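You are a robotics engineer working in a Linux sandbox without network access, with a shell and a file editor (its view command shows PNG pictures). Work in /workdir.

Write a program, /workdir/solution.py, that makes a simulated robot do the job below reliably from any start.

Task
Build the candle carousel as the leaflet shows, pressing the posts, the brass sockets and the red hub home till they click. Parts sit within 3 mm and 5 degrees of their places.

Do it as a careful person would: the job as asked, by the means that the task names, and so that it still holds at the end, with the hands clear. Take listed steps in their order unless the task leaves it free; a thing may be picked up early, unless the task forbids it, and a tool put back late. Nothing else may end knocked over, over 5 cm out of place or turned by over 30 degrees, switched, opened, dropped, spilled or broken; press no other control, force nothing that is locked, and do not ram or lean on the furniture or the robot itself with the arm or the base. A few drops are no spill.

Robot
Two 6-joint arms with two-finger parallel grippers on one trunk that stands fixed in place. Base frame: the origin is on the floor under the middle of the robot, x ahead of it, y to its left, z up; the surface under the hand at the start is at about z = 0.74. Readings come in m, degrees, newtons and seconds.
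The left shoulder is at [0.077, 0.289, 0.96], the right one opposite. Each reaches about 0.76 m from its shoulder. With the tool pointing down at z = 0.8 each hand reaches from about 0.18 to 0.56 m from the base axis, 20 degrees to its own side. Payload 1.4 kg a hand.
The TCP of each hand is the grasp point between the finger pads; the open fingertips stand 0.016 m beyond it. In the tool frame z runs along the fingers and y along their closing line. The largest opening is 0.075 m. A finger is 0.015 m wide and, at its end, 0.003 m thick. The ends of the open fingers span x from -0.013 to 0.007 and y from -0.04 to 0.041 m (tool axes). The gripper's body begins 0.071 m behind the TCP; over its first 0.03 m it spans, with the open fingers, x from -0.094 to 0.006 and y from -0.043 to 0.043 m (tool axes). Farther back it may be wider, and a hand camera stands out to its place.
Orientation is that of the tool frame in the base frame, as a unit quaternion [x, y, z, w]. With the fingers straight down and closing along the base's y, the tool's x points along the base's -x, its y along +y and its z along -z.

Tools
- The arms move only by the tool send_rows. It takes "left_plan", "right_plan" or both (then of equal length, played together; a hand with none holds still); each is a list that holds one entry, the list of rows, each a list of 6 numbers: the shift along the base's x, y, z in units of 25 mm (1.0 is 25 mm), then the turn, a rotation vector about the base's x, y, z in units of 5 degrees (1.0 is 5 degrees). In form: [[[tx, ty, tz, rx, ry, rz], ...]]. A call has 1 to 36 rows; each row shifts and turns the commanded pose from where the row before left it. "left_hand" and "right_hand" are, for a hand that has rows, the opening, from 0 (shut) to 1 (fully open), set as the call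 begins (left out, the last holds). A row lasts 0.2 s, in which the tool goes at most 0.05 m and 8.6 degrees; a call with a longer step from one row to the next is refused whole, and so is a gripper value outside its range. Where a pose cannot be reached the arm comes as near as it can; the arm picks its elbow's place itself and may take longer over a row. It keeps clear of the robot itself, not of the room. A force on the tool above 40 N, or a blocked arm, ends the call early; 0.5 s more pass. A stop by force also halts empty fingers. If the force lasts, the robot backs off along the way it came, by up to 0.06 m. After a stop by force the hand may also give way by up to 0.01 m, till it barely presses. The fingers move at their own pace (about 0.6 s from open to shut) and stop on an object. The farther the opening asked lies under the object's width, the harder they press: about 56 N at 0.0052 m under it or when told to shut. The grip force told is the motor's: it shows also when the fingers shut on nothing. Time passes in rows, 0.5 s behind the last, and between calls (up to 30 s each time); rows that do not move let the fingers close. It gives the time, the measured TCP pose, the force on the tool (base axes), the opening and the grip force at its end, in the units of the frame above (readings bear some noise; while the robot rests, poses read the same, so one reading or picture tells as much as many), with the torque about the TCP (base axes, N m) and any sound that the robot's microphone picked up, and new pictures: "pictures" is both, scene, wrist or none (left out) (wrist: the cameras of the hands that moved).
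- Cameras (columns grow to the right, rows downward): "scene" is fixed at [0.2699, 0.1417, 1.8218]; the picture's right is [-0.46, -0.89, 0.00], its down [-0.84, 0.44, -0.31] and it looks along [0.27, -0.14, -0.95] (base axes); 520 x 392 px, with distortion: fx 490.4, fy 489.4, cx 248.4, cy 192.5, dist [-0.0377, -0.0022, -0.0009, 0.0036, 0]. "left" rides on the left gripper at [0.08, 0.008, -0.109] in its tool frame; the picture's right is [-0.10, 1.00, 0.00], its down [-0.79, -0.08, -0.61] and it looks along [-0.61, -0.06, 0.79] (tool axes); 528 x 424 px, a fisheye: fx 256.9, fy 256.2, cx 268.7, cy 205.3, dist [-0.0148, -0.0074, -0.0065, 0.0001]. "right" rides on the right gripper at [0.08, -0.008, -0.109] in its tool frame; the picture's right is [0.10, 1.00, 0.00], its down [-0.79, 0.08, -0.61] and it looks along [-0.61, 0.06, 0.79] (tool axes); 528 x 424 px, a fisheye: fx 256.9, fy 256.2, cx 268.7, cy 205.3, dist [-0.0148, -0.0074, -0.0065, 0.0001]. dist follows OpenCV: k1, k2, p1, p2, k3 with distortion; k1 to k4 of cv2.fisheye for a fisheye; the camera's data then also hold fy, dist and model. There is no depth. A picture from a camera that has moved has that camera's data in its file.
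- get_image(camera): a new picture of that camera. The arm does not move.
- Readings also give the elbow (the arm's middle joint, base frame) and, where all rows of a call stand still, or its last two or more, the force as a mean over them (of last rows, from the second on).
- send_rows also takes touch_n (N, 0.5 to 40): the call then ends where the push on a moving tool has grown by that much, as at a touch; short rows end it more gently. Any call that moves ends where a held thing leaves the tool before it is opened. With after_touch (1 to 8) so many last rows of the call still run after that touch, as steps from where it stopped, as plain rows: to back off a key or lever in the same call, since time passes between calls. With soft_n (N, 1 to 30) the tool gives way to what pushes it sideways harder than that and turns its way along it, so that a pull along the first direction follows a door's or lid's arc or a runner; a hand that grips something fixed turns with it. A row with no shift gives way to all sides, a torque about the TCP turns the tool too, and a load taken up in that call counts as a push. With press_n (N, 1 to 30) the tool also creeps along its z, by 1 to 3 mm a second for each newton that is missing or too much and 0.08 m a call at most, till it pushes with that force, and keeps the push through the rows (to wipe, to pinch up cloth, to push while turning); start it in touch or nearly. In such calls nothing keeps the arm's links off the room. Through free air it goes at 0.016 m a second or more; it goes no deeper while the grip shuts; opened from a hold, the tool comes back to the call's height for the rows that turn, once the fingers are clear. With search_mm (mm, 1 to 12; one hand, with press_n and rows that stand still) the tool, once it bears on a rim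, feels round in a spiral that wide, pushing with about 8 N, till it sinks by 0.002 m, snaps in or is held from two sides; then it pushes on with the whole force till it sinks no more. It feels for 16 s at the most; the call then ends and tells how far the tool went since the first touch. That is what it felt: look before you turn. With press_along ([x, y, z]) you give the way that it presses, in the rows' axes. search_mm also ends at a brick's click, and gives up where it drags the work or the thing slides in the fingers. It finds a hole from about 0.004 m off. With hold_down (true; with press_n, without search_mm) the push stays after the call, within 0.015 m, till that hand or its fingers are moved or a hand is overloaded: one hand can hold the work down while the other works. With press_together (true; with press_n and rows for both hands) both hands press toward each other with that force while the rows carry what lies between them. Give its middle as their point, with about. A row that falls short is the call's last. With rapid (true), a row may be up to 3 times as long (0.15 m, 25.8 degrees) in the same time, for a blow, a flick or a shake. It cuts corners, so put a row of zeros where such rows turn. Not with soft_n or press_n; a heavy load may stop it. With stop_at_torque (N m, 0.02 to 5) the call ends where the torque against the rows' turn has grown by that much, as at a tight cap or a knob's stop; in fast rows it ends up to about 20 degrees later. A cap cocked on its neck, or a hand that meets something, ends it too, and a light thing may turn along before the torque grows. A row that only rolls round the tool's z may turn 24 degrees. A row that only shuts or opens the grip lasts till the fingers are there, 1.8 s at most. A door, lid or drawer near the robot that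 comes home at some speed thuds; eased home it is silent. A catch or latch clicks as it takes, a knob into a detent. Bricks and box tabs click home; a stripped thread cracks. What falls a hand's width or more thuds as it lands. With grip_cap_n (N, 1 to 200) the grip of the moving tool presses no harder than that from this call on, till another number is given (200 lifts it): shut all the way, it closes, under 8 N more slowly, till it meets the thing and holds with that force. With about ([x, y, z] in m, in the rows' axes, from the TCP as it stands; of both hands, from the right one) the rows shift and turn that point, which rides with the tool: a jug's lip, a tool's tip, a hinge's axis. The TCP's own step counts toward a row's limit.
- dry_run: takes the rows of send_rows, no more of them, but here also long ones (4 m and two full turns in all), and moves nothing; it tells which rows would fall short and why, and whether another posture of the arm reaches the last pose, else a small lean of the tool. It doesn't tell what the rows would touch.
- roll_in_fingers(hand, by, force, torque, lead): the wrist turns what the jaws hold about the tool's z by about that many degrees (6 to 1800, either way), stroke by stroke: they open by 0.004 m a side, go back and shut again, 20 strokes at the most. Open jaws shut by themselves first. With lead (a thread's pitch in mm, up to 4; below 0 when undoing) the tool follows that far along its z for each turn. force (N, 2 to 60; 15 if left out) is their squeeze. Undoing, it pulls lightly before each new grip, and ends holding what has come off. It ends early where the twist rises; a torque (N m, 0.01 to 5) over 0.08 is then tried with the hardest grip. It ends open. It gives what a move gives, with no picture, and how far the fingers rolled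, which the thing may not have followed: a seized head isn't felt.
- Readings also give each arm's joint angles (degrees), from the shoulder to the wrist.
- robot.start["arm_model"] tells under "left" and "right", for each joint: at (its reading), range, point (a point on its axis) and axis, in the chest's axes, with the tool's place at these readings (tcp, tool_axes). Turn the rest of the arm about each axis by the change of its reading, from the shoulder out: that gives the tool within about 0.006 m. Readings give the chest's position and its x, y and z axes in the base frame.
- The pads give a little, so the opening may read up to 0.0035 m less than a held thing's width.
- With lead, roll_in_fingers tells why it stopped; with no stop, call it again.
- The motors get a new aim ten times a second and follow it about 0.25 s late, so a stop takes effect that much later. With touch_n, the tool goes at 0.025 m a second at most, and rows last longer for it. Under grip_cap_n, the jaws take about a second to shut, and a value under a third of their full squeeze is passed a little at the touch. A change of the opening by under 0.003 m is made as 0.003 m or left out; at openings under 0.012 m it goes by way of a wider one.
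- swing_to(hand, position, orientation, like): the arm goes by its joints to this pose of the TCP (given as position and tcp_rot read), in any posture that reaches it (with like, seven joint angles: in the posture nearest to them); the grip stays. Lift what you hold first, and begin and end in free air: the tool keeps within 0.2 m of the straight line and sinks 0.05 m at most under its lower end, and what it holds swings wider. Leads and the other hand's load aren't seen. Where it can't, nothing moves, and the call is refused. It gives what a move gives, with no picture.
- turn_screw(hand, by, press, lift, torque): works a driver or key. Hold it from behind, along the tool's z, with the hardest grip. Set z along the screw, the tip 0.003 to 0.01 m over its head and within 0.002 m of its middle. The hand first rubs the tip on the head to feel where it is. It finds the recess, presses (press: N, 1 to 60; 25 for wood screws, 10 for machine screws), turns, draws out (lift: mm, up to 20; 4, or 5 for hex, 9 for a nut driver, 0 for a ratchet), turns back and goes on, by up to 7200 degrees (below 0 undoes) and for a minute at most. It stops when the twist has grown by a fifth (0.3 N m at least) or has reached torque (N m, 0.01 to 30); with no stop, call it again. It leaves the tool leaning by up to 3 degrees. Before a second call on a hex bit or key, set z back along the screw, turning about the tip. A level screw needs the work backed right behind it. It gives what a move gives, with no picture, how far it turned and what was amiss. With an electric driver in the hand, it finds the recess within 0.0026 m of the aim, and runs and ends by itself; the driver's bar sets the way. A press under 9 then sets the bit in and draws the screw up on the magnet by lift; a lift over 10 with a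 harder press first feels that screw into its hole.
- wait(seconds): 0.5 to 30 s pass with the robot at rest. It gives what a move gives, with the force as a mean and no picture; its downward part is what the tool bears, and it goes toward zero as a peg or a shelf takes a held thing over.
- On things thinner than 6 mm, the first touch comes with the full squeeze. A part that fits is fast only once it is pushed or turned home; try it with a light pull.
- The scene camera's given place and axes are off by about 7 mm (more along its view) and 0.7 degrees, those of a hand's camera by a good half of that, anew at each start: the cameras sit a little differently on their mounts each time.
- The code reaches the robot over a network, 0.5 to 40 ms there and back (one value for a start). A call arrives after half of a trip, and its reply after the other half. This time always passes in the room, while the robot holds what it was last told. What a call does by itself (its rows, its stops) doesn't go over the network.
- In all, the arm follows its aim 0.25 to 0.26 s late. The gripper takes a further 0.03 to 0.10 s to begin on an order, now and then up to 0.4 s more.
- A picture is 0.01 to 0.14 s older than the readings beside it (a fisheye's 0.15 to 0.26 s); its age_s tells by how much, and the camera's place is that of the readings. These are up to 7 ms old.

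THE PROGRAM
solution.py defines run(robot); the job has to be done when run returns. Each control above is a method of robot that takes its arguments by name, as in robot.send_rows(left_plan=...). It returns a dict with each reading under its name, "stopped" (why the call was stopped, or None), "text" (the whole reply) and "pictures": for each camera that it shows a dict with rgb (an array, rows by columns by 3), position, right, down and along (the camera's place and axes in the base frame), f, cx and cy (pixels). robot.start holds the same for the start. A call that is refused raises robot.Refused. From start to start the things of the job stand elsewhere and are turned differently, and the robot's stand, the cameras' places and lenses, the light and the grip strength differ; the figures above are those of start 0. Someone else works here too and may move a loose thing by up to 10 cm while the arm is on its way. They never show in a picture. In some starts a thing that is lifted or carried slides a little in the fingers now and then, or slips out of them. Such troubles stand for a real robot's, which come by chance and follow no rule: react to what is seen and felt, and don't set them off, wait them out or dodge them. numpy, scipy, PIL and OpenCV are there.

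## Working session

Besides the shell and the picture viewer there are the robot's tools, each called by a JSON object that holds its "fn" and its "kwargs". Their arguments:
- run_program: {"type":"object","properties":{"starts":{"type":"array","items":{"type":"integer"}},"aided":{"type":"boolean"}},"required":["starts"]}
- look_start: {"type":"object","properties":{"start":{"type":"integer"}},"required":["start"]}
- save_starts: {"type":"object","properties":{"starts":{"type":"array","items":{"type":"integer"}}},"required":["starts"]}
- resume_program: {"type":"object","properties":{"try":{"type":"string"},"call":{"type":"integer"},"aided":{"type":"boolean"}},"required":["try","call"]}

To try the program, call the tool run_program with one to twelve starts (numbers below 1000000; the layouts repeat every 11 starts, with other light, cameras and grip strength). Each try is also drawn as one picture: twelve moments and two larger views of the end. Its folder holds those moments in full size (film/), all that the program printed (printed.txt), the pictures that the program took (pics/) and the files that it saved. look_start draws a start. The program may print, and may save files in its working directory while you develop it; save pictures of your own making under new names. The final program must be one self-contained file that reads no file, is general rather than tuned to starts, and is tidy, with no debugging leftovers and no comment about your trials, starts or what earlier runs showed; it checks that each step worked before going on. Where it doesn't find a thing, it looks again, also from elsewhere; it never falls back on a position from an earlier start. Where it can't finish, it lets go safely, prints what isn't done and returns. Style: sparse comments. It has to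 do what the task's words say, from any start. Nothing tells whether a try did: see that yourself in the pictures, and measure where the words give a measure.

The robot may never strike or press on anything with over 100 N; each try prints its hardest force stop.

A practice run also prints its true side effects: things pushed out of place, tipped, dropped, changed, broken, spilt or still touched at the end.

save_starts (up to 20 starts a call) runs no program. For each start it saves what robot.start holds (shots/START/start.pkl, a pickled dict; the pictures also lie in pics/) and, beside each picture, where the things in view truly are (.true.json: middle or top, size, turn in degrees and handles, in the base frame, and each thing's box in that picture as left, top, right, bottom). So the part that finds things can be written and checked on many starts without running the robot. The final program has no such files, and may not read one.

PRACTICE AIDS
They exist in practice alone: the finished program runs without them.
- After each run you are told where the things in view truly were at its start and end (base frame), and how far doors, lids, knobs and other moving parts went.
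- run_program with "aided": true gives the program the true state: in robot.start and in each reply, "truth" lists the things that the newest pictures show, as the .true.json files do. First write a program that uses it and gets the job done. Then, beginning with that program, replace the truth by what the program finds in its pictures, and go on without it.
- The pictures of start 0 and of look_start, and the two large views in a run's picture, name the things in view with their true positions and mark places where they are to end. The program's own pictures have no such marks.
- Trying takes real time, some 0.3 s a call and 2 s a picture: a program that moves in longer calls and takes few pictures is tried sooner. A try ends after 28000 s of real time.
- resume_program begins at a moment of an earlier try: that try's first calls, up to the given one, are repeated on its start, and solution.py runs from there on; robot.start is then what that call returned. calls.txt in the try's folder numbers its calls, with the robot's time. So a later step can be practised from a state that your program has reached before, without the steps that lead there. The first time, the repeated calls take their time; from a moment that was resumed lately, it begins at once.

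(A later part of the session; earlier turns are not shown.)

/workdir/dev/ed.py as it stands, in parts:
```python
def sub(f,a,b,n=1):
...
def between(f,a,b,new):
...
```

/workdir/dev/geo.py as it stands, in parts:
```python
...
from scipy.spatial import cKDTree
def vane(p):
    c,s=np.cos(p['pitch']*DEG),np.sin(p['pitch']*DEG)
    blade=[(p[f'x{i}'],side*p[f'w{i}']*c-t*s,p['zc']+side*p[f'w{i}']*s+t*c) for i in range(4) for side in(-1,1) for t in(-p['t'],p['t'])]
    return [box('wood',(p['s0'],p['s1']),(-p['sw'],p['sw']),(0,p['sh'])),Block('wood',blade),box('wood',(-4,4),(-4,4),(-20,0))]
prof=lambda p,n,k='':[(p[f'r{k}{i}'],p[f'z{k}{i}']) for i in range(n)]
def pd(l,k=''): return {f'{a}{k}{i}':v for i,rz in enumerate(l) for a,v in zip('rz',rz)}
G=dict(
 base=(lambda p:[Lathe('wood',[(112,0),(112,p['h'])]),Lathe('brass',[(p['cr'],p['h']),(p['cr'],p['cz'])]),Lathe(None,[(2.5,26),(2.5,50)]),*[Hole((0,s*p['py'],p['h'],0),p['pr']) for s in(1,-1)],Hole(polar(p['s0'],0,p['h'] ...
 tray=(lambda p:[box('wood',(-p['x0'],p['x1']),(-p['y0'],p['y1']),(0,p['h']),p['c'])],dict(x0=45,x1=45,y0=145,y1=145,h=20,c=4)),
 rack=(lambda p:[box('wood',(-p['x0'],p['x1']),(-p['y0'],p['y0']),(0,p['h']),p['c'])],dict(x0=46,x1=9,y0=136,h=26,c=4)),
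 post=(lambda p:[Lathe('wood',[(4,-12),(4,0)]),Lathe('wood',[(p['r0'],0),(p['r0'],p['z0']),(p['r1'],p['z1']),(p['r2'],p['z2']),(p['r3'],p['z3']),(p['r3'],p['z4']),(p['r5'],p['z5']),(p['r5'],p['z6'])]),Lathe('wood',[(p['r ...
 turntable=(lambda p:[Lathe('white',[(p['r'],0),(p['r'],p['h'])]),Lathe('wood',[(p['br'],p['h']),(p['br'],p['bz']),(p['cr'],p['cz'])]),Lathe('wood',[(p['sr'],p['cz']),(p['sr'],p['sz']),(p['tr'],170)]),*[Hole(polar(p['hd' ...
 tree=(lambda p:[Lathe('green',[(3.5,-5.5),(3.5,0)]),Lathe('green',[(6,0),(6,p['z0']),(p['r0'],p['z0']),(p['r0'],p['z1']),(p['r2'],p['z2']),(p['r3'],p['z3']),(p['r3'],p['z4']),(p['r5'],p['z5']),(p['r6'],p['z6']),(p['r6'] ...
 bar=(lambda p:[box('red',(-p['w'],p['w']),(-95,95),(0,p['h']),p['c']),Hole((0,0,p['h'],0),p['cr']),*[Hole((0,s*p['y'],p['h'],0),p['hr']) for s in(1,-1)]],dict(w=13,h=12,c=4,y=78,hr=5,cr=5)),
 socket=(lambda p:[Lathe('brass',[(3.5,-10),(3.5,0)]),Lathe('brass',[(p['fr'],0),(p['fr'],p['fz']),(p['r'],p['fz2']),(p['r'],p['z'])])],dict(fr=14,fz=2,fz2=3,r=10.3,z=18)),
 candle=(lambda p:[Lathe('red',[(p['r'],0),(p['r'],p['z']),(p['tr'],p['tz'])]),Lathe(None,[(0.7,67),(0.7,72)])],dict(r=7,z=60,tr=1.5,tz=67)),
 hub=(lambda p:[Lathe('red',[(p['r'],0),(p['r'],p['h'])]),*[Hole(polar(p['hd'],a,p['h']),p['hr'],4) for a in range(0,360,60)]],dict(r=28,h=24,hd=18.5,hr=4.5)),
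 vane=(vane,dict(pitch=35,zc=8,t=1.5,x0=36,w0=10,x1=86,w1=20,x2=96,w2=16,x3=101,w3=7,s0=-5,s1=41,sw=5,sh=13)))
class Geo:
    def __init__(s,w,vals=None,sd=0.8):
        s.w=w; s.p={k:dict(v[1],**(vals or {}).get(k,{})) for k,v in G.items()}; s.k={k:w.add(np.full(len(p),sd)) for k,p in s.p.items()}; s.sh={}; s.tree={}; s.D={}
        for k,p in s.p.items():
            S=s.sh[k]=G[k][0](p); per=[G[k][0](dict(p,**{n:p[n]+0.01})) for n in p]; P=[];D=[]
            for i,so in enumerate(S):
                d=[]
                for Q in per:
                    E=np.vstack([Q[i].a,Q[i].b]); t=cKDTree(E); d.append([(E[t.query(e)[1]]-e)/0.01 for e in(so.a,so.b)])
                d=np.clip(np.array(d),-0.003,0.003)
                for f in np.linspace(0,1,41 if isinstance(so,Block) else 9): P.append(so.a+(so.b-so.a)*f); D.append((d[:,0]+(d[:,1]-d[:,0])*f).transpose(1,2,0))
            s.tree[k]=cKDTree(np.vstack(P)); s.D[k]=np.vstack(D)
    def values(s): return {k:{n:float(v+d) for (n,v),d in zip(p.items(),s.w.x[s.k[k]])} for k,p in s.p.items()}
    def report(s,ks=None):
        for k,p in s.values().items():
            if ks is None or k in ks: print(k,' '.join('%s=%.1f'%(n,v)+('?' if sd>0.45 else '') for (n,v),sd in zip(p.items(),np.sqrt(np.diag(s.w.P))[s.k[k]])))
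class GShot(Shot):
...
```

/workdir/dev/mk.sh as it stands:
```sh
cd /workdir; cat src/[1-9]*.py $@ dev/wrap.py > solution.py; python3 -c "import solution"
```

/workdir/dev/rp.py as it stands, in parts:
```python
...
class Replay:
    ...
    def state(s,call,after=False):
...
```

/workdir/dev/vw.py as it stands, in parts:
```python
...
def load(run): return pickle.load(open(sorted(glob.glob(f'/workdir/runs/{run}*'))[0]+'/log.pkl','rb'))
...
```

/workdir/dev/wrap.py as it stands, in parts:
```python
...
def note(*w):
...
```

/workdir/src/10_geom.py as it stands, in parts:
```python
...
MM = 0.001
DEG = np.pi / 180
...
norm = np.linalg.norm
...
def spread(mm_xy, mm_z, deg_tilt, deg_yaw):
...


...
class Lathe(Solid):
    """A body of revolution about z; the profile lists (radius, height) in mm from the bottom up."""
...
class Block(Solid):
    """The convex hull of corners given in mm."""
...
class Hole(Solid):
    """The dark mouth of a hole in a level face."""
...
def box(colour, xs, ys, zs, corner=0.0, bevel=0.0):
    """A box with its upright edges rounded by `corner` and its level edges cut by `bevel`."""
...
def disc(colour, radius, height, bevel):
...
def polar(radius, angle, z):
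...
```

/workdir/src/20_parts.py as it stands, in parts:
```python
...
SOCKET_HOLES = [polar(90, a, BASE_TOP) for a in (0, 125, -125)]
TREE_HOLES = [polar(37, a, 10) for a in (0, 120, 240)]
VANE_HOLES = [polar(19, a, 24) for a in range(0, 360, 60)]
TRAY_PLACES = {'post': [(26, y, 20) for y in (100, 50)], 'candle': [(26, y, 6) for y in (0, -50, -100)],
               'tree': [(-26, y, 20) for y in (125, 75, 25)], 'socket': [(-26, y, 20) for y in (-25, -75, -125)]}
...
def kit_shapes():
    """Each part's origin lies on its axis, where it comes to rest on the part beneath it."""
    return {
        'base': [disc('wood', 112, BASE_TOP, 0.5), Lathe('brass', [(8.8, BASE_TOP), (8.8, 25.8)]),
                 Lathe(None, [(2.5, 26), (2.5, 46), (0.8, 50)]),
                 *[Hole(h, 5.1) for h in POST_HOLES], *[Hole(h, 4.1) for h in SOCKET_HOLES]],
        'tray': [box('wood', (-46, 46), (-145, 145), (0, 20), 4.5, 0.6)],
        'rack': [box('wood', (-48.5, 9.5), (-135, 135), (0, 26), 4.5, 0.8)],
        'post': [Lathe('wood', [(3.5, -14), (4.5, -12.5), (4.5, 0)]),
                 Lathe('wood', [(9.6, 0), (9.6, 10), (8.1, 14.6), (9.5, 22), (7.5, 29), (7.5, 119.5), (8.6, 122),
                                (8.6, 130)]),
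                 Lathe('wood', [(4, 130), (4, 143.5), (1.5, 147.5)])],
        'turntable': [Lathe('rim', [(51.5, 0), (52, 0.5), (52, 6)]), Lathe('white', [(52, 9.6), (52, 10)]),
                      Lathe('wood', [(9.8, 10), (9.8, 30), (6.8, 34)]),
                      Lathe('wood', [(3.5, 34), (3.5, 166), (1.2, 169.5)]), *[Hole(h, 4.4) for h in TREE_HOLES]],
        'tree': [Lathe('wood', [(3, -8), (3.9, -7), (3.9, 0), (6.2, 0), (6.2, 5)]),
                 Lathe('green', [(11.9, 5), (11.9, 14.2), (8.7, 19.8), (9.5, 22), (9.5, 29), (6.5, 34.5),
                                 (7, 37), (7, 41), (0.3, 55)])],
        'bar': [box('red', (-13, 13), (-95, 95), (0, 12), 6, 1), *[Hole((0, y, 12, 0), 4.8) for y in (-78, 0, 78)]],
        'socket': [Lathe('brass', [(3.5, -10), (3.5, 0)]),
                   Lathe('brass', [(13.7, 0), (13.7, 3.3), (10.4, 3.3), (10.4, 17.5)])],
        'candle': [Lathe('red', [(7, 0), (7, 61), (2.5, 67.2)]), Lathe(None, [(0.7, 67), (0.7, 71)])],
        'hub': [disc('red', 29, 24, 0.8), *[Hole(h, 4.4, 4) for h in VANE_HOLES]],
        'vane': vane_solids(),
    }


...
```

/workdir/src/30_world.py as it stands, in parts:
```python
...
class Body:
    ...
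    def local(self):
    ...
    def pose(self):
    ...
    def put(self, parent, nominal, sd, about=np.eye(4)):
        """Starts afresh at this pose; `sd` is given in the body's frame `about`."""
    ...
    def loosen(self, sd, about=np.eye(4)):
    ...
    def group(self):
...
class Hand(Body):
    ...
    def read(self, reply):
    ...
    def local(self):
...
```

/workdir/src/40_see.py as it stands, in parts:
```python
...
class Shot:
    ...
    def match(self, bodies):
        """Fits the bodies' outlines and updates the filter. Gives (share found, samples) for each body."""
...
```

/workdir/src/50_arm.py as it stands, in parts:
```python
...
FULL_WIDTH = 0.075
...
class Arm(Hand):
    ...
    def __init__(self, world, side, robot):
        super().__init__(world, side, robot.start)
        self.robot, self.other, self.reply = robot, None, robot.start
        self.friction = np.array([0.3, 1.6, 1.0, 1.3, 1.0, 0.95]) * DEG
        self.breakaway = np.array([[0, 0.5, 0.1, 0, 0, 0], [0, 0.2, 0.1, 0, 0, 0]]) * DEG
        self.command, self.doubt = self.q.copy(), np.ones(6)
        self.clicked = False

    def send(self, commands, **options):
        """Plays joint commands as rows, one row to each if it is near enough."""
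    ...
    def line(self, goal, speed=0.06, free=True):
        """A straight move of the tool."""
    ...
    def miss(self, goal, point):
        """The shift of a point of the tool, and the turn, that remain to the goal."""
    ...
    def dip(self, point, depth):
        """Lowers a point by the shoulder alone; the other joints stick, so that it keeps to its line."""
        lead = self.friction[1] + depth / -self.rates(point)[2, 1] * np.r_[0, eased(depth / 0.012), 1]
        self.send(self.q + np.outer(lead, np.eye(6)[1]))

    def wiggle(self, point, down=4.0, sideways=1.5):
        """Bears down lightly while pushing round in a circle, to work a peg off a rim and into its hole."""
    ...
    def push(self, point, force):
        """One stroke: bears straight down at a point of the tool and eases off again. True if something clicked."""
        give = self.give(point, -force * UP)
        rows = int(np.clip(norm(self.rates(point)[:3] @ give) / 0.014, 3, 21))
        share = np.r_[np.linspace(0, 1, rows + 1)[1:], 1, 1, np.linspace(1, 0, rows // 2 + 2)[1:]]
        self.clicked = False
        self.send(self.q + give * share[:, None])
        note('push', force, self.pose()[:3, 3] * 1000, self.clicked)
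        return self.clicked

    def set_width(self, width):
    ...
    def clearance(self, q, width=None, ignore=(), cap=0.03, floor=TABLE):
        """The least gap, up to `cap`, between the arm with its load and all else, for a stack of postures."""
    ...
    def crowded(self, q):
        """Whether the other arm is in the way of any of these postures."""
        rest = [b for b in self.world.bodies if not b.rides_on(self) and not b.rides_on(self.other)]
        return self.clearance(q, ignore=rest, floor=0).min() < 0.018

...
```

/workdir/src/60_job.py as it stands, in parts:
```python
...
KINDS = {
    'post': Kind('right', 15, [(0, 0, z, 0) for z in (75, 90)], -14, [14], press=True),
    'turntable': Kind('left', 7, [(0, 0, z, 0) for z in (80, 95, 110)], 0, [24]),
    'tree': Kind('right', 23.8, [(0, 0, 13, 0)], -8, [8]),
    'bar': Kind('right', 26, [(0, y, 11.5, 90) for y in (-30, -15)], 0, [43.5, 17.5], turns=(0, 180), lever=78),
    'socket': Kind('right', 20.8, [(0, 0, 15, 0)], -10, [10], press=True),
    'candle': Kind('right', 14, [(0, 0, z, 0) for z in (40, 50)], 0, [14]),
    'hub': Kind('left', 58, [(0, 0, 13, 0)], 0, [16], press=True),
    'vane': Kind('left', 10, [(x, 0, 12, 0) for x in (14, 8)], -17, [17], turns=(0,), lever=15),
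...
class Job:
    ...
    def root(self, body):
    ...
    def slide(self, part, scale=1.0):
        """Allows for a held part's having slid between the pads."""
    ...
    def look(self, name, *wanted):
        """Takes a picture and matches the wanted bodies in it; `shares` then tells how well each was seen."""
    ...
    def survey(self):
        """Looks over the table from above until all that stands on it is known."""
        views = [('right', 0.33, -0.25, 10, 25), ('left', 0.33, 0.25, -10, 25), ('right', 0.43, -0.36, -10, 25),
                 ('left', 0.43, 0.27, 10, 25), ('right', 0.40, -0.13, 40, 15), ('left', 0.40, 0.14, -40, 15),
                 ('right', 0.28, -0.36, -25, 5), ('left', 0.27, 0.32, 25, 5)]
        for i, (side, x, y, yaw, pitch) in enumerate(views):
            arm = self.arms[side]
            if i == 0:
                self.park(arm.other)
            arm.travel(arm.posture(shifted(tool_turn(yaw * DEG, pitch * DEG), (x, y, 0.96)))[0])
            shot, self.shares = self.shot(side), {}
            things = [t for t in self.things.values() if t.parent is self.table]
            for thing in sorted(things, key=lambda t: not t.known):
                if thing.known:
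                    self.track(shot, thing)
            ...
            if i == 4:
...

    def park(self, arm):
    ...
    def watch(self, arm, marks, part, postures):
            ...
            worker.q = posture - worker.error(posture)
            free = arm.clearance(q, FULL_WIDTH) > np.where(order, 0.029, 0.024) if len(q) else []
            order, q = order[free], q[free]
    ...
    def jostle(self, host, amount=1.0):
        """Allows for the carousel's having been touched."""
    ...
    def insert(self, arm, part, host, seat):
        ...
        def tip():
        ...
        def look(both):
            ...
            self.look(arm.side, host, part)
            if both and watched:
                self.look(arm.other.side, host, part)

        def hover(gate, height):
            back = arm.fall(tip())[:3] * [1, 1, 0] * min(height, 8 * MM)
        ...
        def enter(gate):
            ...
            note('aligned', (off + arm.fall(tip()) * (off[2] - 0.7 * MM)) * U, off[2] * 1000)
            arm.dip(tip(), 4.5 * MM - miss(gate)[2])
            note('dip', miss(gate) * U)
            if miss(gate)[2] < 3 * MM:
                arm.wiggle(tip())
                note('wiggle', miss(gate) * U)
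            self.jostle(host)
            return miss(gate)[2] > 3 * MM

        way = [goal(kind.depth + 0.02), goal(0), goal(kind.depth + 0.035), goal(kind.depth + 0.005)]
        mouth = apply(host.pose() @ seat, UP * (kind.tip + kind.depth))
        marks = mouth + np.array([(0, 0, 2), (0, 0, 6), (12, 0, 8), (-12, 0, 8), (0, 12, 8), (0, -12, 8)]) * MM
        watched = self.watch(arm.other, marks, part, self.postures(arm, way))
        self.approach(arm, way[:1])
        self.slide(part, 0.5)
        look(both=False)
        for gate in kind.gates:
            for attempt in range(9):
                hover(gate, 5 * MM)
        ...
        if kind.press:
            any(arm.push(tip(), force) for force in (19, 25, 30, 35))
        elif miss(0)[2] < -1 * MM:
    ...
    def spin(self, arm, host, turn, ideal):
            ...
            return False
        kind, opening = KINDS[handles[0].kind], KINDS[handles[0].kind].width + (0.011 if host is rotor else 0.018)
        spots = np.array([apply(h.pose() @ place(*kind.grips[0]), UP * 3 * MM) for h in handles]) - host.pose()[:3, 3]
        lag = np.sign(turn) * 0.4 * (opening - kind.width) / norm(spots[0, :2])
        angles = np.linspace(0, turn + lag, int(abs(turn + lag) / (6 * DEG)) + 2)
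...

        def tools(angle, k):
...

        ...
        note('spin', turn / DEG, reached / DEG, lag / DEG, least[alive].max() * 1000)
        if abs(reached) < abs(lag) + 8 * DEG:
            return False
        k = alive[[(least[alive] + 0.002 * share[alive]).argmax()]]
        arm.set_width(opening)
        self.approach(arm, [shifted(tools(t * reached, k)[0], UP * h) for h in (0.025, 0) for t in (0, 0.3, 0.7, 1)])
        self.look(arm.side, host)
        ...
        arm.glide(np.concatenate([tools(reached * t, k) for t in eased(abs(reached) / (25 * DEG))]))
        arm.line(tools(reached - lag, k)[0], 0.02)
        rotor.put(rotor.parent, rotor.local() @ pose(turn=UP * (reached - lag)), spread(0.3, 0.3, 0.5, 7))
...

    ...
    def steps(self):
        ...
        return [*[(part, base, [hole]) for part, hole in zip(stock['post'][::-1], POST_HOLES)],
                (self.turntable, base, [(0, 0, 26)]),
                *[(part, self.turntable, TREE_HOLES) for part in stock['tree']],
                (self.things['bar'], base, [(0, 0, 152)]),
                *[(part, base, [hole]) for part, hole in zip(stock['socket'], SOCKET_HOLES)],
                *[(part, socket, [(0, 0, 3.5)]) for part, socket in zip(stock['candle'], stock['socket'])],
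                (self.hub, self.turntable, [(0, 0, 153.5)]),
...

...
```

View /workdir/view/a.png

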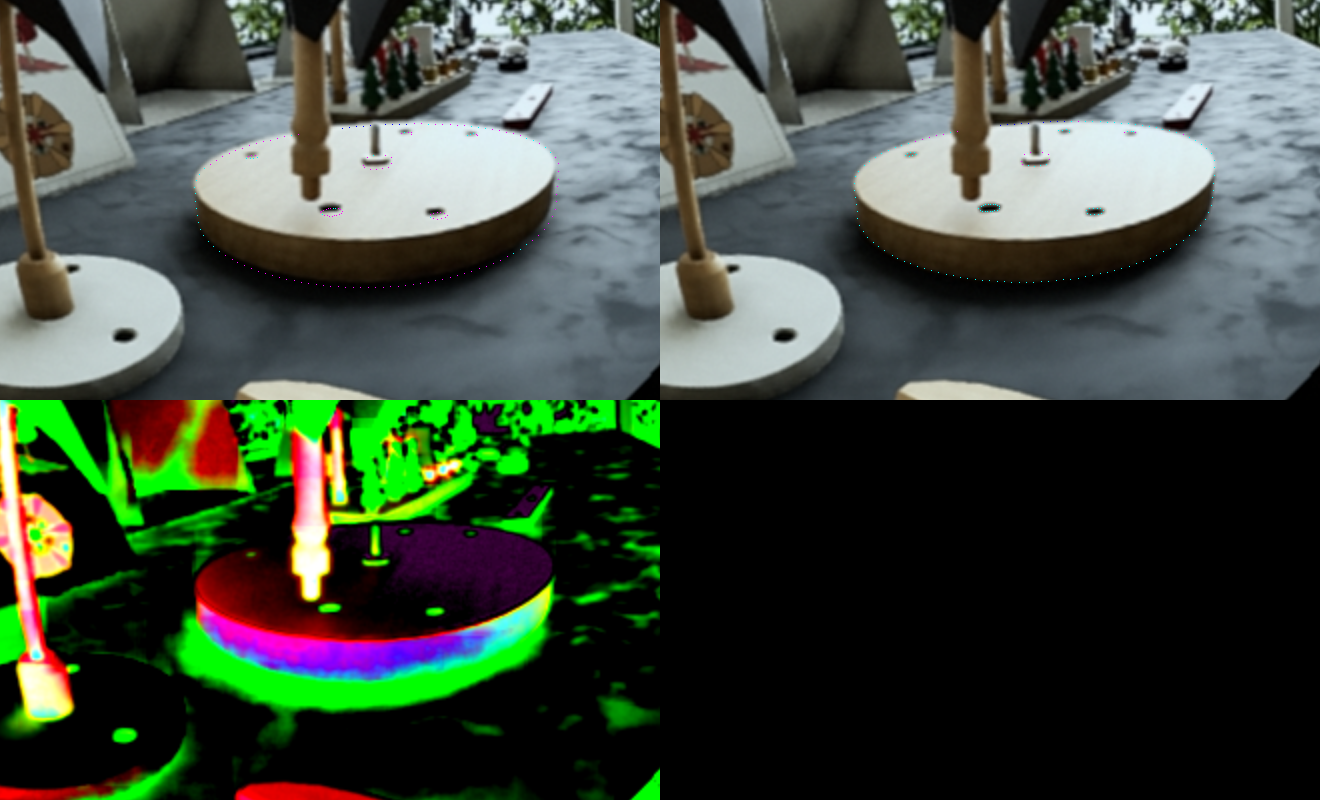

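```bash
cd /workdir/dev; export OMP_NUM_THREADS=1; python3 - <<'E'
s=open('geo.py').read()
i=s.index('def vane(p)'); j=s.index('class Geo')
s=s[:i]+'''def vane(p):
    c,s=np.cos(p['pitch']*DEG),np.sin(p['pitch']*DEG)
    blade=[(p[f'x{i}'],side*p[f'w{i}']*c-t*s,p['zc']+side*p[f'w{i}']*s+t*c) for i in range(4) for side in(-1,1) for t in(-p['t'],p['t'])]
    return [box('wood',(p['s0'],p['s1']),(-p['sw'],p['sw']),(0,p['sh'])),Block('wood',blade),box('wood',(-p['pw'],p['pw']),(-p['pw'],p['pw']),(-p['pl'],0))]
G=dict(
 base=(lambda p:[disc('wood',p['r'],22,0.5),Lathe('brass',[(p['cr'],22),(p['cr'],p['cz'])]),Lathe(None,[(2.5,26),(2.5,46),(0.8,50)]),*[Hole((0,s*78,22,0),p['pr']) for s in(1,-1)],Hole(polar(p['s0'],0,22),p['sr']),*[Hole(polar(p['s1'],s*p['sa'],22),p['sr']) for s in(1,-1)]],dict(r=112,cr=8.8,cz=25.8,pr=5.1,s0=90,s1=90,sa=125,sr=4.1)),
 tray=(lambda p:[box('wood',(-p['x0'],p['x1']),(-p['y0'],p['y1']),(0,p['h']),4.5,0.6)],dict(x0=46,x1=46,y0=145,y1=145,h=20)),
 rack=(lambda p:[box('wood',(-p['x0'],p['x1']),(-p['y0'],p['y0']),(0,p['h']),4.5,0.8)],dict(x0=48.5,x1=9.5,y0=135,h=26)),
 post=(lambda p:[Lathe('wood',[(p['tr'],-p['pl']),(p['pr'],-p['pc']),(p['pr'],0)]),Lathe('wood',[(p['r0'],0),(p['r0'],p['z0']),(p['r1'],p['z1']),(p['r2'],p['z2']),(p['r3'],p['z3']),(p['r3'],p['z4']),(p['r5'],p['z5']),(p['r5'],p['z6'])]),Lathe('wood',[(p['r7'],p['z6']),(p['r7'],p['z7']),(p['r8'],p['z8'])])],dict(tr=3.5,pl=14,pr=4.5,pc=12.5,r0=9.6,z0=10,r1=8.1,z1=14.6,r2=9.5,z2=22,r3=7.5,z3=29,z4=119.5,r5=8.6,z5=122,z6=130,r7=4,z7=143.5,r8=1.5,z8=147.5)),
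 turntable=(lambda p:[Lathe('rim',[(p['r']-.5,0),(p['r'],0.5),(p['r'],6)]),Lathe('white',[(p['r2'],p['h']-.4),(p['r2'],p['h'])]),Lathe('wood',[(p['br'],p['h']),(p['br'],p['bz']),(p['cr'],p['cz'])]),Lathe('wood',[(p['sr'],p['cz']),(p['sr'],p['sz']),(p['tr'],p['tz'])]),*[Hole(polar(p['hd'],a,p['h']),p['hr']) for a in(0,120,240)]],dict(r=52,r2=52,h=10,br=9.8,bz=30,cr=6.8,cz=34,sr=3.5,sz=166,tr=1.2,tz=169.5,hd=37,hr=4.4)),
 tree=(lambda p:[Lathe('wood',[(p['tr'],-p['pl']),(p['pr'],-p['pc']),(p['pr'],0),(p['kr'],0),(p['kr'],p['z0'])]),Lathe('green',[(p['r0'],p['z0']),(p['r0'],p['z1']),(p['r2'],p['z2']),(p['r3'],p['z3']),(p['r3'],p['z4']),(p['r5'],p['z5']),(p['r6'],p['z6']),(p['r6'],p['z7']),(0.3,p['z8'])])],dict(tr=3,pl=8,pr=3.9,pc=7,kr=6.2,z0=5,r0=11.9,z1=14.2,r2=8.7,z2=19.8,r3=9.5,z3=22,z4=29,r5=6.5,z5=34.5,r6=7,z6=37,z7=41,z8=55)),
 bar=(lambda p:[box('red',(-p['w'],p['w']),(-p['l'],p['l']),(0,p['h']),6,1),Hole((0,0,p['h'],0),p['cr']),*[Hole((0,s*78,p['h'],0),p['hr']) for s in(1,-1)]],dict(w=13,l=95,h=12,hr=4.8,cr=4.8)),
 socket=(lambda p:[Lathe('brass',[(p['tr'],-p['pl']),(p['pr'],-p['pc']),(p['pr'],0)]),Lathe('brass',[(p['fr'],0),(p['fr'],p['fz']),(p['r'],p['fz']),(p['r'],p['z'])])],dict(tr=2.3,pl=11,pc=9.5,pr=3.5,fr=13.7,fz=3.3,r=10.4,z=17.5)),
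 candle=(lambda p:[Lathe('red',[(p['br'],0),(p['r'],p['bz']),(p['r'],p['z']),(p['tr'],p['tz'])]),Lathe(None,[(0.7,67),(0.7,71)])],dict(br=6.3,bz=1.5,r=7,z=61,tr=2.5,tz=67.2)),
 hub=(lambda p:[disc('red',p['r'],p['h'],0.8),*[Hole(polar(p['hd'],a,p['h']),p['hr'],4) for a in range(0,360,60)]],dict(r=29,h=24,hd=19,hr=4.4)),
 vane=(vane,dict(pitch=35,zc=6,t=1.4,x0=36,w0=9,x1=87,w1=21.7,x2=96.5,w2=18.7,x3=101.5,w3=8,s0=-4.2,s1=42.2,sw=5,sh=12,pw=4,pl=17)))
'''+s[j:]
s=s.replace("+('?' if sd>0.45 else '')","+('?' if sd>0.3 else '')")
open('geo.py','w').write(s)
E
cat > gfit.py <<'E'
from geo import *
from rp import Replay
import collections
runs=sys.argv[1].split(','); every=int(sys.argv[2]); vals=pickle.load(open('/tmp/vals.pkl','rb')) if len(sys.argv)>3 else None
gx=gP=None; seat=collections.defaultdict(list)
for run in runs:
    r=Replay(run); J=r.job; W=J.world; n=len(W.x); g=GShot.geo=Geo(W,vals,0.7); N=len(W.x)
    if gx is None: gx,gP=W.x[n:].copy(),W.P[n:,n:].copy()
    for b in W.bodies:
        if b.kind in G: b.solids=g.sh[b.kind]
    for c in sorted(r.files)[::every]:
        sts=[t for t in r.S if t[0]==c]
        if not sts or c<15: continue
        r.state(c,after=True); P=sts[0][4].astype(float); P=(P+P.T)/2+1e-13*np.eye(n)
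        W.x=np.r_[W.x,gx]; W.P=np.zeros((N,N)); W.P[:n,:n]=P; W.P[n:,n:]=gP
        s0=r.shot(c); s0.camera.loosen(spread(1.5,1.5,0.2,0.2))
        groups=dict.fromkeys(J.root(W.bodies[t[2][0]]) for t in sts); bodies=[b for root in groups for b in root.group()]
        for b in bodies:
            if b.parent in J.arms.values(): b.loosen(spread(1.5,1.5,1,0))
            elif b.parent is not J.table:
                x=W.x[b.k].copy(); fixed=b.kind in('post','socket','tree','turntable') or b.parent.kind in('tray','rack') and b.kind!='candle'
                nom=b.nominal@pose((0,0,0 if fixed else x[2]),(0,0,x[5])); nom[2,3]=b.nominal[2,3] if fixed else nom[2,3]
                b.put(b.parent,nom,spread(0.3,0.05 if fixed else 1,0.2 if b.kind in('post','socket') and b.parent is J.base else 0.8,2))
        shot=GShot(s0.camera,s0.lens); res=np.array(shot.match(bodies)); q=res[:,0]@res[:,1]/(res[:,1].sum()+1e-9)
        if q>0.6:
            gx,gP=W.x[n:].copy(),W.P[n:,n:].copy(); gP+=np.eye(N-n)*0.02**2
            for b,(sh,ct) in zip(bodies,res):
                if ct>30 and sh>0.6 and b.parent.solids and b.parent.kind!='hand': seat[b.kind,b.parent.kind].append(b.local()[2,3]*1000)
    W.x=np.r_[W.x[:n],gx]; W.P[n:,n:]=gP
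g.report(); pickle.dump(g.values(),open('/tmp/vals.pkl','wb'))
print({k:(round(np.median(v),2),len(v)) for k,v in seat.items()})
E
time python3 gfit.py 017_start0,017_start1,017_start2,017_start3 2 && python3 gfit.py 017_start3,017_start1,017_start2,017_start0 1 again
```

```text
base r=112.1 cr=8.8 cz=25.7 pr=5.3 s0=89.8 s1=90.0 sa=125.2 sr=4.0
tray x0=46.2 x1=46.2 y0=144.5 y1=145.4 h=19.8
rack x0=48.5? x1=9.5? y0=135.0? h=26.0?
post tr=3.3? pl=14.3? pr=4.8 pc=12.0? r0=9.4 z0=12.0 r1=7.4 z1=15.3 r2=9.6 z2=22.0 r3=7.5 z3=30.3 z4=120.8 r5=8.4 z5=122.6 z6=130.6 r7=3.9 z7=143.3 r8=2.0 z8=146.4
turntable r=52.0 r2=51.9 h=10.4 br=9.8 bz=30.2 cr=6.9 cz=34.3 sr=3.5 sz=166.5 tr=1.5 tz=169.2 hd=37.1 hr=4.3
tree tr=2.9 pl=7.4 pr=4.0 pc=6.3 kr=6.4 z0=6.2 r0=11.7 z1=15.0 r2=7.5 z2=20.7 r3=9.3 z3=22.6 z4=29.8 r5=5.6 z5=35.6 r6=6.8 z6=37.5? z7=41.9 z8=54.4
bar w=13.2 l=94.0 h=11.9 hr=4.3 cr=5.0
socket tr=2.8 pl=10.3 pc=9.2 pr=3.7 fr=13.5 fz=3.8 r=10.3 z=19.5
candle br=6.3? bz=1.5? r=6.9 z=61.2 tr=2.0 tz=68.4
hub r=29.0? h=24.0? hd=19.0? hr=4.4?
vane pitch=35.0? zc=6.0? t=1.4? x0=36.0? w0=9.0? x1=87.0? w1=21.7? x2=96.5? w2=18.7? x3=101.5? w3=8.0? s0=-4.2? s1=42.2? sw=5.0? sh=12.0? pw=4.0? pl=17.0?
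{('post', 'tray'): (np.float64(20.0), 22), ('candle', 'tray'): (np.float64(6.41), 60), ('tree', 'tray'): (np.float64(20.0), 65), ('post', 'base'): (np.float64(22.0), 199), ('turntable', 'base'): (np.float64(27.28), 84), ('socket', 'tray'): (np.float64(20.01), 33), ('tree', 'turntable'): (np.float64(10.01), 101), ('bar', 'base'): (np.float64(152.76), 6), ('socket', 'base'): (np.float64(22.02), 1)}
base r=111.8 cr=8.8 cz=25.6 pr=5.2 s0=89.8 s1=90.1 sa=125.2 sr=4.1
tray x0=46.5 x1=46.1 y0=144.6 y1=145.5 h=19.9
rack x0=48.5? x1=9.5? y0=135.0? h=26.0?
post tr=3.3? pl=14.3? pr=4.9 pc=11.9? r0=9.2 z0=12.0 r1=7.1 z1=15.2 r2=9.4 z2=22.0 r3=7.4 z3=30.3 z4=121.1 r5=8.0 z5=122.5 z6=130.8 r7=3.7 z7=143.3 r8=2.1 z8=146.3
turntable r=52.2 r2=51.9 h=10.5 br=9.8 bz=30.3 cr=7.0 cz=34.0 sr=3.4 sz=166.7 tr=1.5 tz=169.1 hd=37.3 hr=5.4
tree tr=2.9 pl=7.6 pr=4.0 pc=6.2 kr=6.3 z0=6.4 r0=11.5 z1=15.2 r2=7.4 z2=21.1 r3=9.0 z3=22.8 z4=30.1 r5=5.4 z5=36.2 r6=6.8 z6=37.9 z7=42.3 z8=54.4
bar w=13.0 l=94.0 h=12.0 hr=4.3 cr=4.9
socket tr=3.5 pl=10.4 pc=9.2 pr=3.9 fr=13.5 fz=3.8 r=10.2 z=19.0
candle br=6.3? bz=1.5? r=6.9 z=61.1 tr=1.9 tz=68.4
hub r=29.0? h=24.0? hd=19.0? hr=4.4?
vane pitch=35.0? zc=6.0? t=1.4? x0=36.0? w0=9.0? x1=87.0? w1=21.7? x2=96.5? w2=18.7? x3=101.5? w3=8.0? s0=-4.2? s1=42.2? sw=5.0? sh=12.0? pw=4.0? pl=17.0?
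{('post', 'tray'): (np.float64(20.0), 36), ('candle', 'tray'): (np.float64(6.34), 111), ('tree', 'tray'): (np.float64(20.0), 116), ('post', 'base'): (np.float64(22.0), 406), ('turntable', 'base'): (np.float64(27.28), 170), ('socket', 'tray'): (np.float64(20.0), 79), ('tree', 'turntable'): (np.float64(10.0), 217), ('bar', 'base'): (np.float64(152.81), 14), ('socket', 'base'): (np.float64(22.01), 2)}
real	1m15.800s
user	1m15.149s
sys	0m0.832s
```

```bash
cd /workdir/dev; python3 - <<'E'
from lib import *
L=load('017_start2'); seen={}
for n,k,r in L:
    for t in r.get('truth',[]) or []:
        seen.setdefault((t['name'],tuple(t['centre'][2:]),tuple(t.get('size',[]))),t)
import collections
c=collections.Counter()
for n,k,r in L:
    for t in r.get('truth',[]) or []: c[t['name'],t['centre'][2],tuple(t['size'])]+=1
for k,v in sorted(c.items()):
    if v>8: print(k,v)
print(t)
E
```

```text
('carousel base', 0.765, (0.224, 0.224, 0.05)) 520
('cross bar', 0.746, (0.19, 0.026, 0.012)) 315
('cross bar', 0.9, (0.19, 0.026, 0.012)) 173
('fir tree', 0.785, (0.024, 0.024, 0.062)) 663
('fir tree', 0.802, (0.024, 0.024, 0.062)) 840
('fir tree', 0.803, (0.024, 0.024, 0.062)) 13
('small candle', 0.781, (0.014, 0.014, 0.071)) 53
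('small candle', 0.782, (0.014, 0.014, 0.071)) 1507
('turned post', 0.828, (0.019, 0.019, 0.16)) 74
('turned post', 0.83, (0.019, 0.019, 0.16)) 418
('turned post', 0.851, (0.019, 0.019, 0.16)) 11
('turntable', 0.825, (0.104, 0.104, 0.17)) 125
('turntable', 0.853, (0.104, 0.104, 0.17)) 379
('vane', 0.766, (0.106, 0.038, 0.037)) 3120
{'name': 'turned post', 'centre': [0.539, -0.118, 0.83], 'size': [0.019, 0.019, 0.16], 'yaw': 25.0, 'tilt': 0, 'foot_top_z': [0.75, 0.91]}
```

```bash
cd /workdir/dev; python3 - <<'E'
from ed import *
between('p',"        'post': [Lathe","        'hub':",'''        'post': [Lathe('wood', [(3.6, -13.3), (4.85, -11.8), (4.85, 0)]),
                 Lathe('wood', [(9.3, 0), (9.3, 12), (7.3, 15.2), (9.5, 22), (7.45, 30.3), (7.45, 121), (8.2, 122.6),
                                (8.2, 130.8)]),
                 Lathe('wood', [(3.85, 130.8), (3.85, 143.3), (2, 147)])],
        'turntable': [Lathe('rim', [(51.5, 0), (52, 0.5), (52, 6)]), Lathe('white', [(52, 10), (52, 10.4)]),
                      Lathe('wood', [(9.8, 10.4), (9.8, 30.2), (6.9, 34.2)]),
                      Lathe('wood', [(3.5, 34.2), (3.5, 166.5), (1.4, 169.6)]), *[Hole(h, 4.4) for h in TREE_HOLES]],
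        'tree': [Lathe('wood', [(2.9, -7.5), (4, -6.3), (4, 0), (6.35, 0), (6.35, 6.3)]),
                 Lathe('green', [(11.7, 6.3), (11.7, 15.1), (7.5, 20.9), (9.2, 22.7), (9.2, 30), (5.5, 36),
                                 (6.8, 37.7), (6.8, 42.1), (0.3, 54.5)])],
        'bar': [box('red', (-13, 13), (-94.5, 94.5), (0, 12), 6, 1), Hole((0, 0, 12, 0), 5),
                *[Hole((0, y, 12, 0), 4.4) for y in (-78, 78)]],
        'socket': [Lathe('brass', [(2.8, -10.6), (3.75, -9.3), (3.75, 0)]),
                   Lathe('brass', [(13.5, 0), (13.5, 3.8), (10.25, 3.8), (10.25, 19.3)])],
        'candle': [Lathe('red', [(6.9, 0), (6.9, 61.1), (2, 68.4)]), Lathe(None, [(0.7, 68), (0.7, 71)])],
''')
sub('p',"Hole(h, 5.1)","Hole(h, 5.25)"); sub('p',"polar(37, a, 10)","polar(37.1, a, 10.4)"); sub('p',"[(26, y, 6)","[(26, y, 6.4)")
sub('j',"-14, [14], press","-13.3, [13.3], press"); sub('j',"[(0, 0, 13, 0)], -8, [8])","[(0, 0, 14.5, 0)], -7.5, [7.5])")
sub('j',"[(0, 0, 15, 0)], -10, [10]","[(0, 0, 17.5, 0)], -10.6, [10.6]"); sub('j',"0, [24])","0, [23])"); sub('j',"[43.5, 17.5]","[44, 16.2]")
sub('j',"[(0, 0, 26)])","[(0, 0, 27.2)])"); sub('j',"[(0, 0, 152)]","[(0, 0, 152.8)]"); sub('j',"0, [14]),\n    'hub'","0, [15]),\n    'hub'"); sub('j',"[(0, 0, 3.5)]","[(0, 0, 4.3)]")
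sub('j',"""            if both and watched:
""","""            if both and watched:
                if part.parent is arm:
                    self.slide(part, 0.4)
""")
between('j',"            arm.dip(tip()","        way = [",'''            arm.dip(tip(), 4.5 * MM - miss(gate)[2])
            note('dip', miss(gate) * U)
            if miss(gate)[2] < 3 * MM:
                arm.wiggle(tip())
                note('wiggle', miss(gate) * U)
            if 0 < miss(gate)[2] < 3.5 * MM:
                arm.push(tip(), 14 if kind.press else 8)
                note('pushed', miss(gate) * U)
            self.jostle(host)
            return miss(gate)[2] > 3.5 * MM

''')
sub('j',"""        look(both=False)
        for gate""","""        look(both=False)
        arm.clicked = False
        for gate""")
sub('j',"            any(arm.push(tip(), force) for force in (19, 25, 30, 35))","            arm.clicked or any(arm.push(tip(), force) for force in (19, 25, 30, 35))")
sub('a',"        self.clicked = False\n        self.send(self.q + give","        self.send(self.q + give")
sub('a',"lead = self.friction[1] + depth /","lead = self.friction[1] + 0.25 * DEG + depth /")
sub('a',".min() < 0.018",".min() < 0.029")
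sub('j',"arm.clearance(q, FULL_WIDTH) > np.where(order, 0.029, 0.024)","arm.clearance(q, FULL_WIDTH, cap=0.04) > np.where(order, 0.036, 0.031)")
sub('j',"(0.011 if host is rotor else 0.018)","(0.009 if host is rotor else 0.016)")
sub('j',"lag = np.sign(turn) * 0.4 * (opening - kind.width) / norm(spots[0, :2])","lag = np.sign(turn) * (0.7 * (opening - kind.width) + 2 * MM) / norm(spots[0, :2])")
sub('j',"abs(lag) + 8 * DEG","abs(lag) + 12 * DEG")
sub('j',"arm.line(tools(reached - lag, k)[0], 0.02)","arm.line(tools(reached - 0.7 * lag, k)[0], 0.02)")
sub('j',"        arm.set_width(opening)\n","        self.park(arm.other)\n        arm.set_width(opening)\n")
E
sh mk.sh
```

```text
(no output)
```

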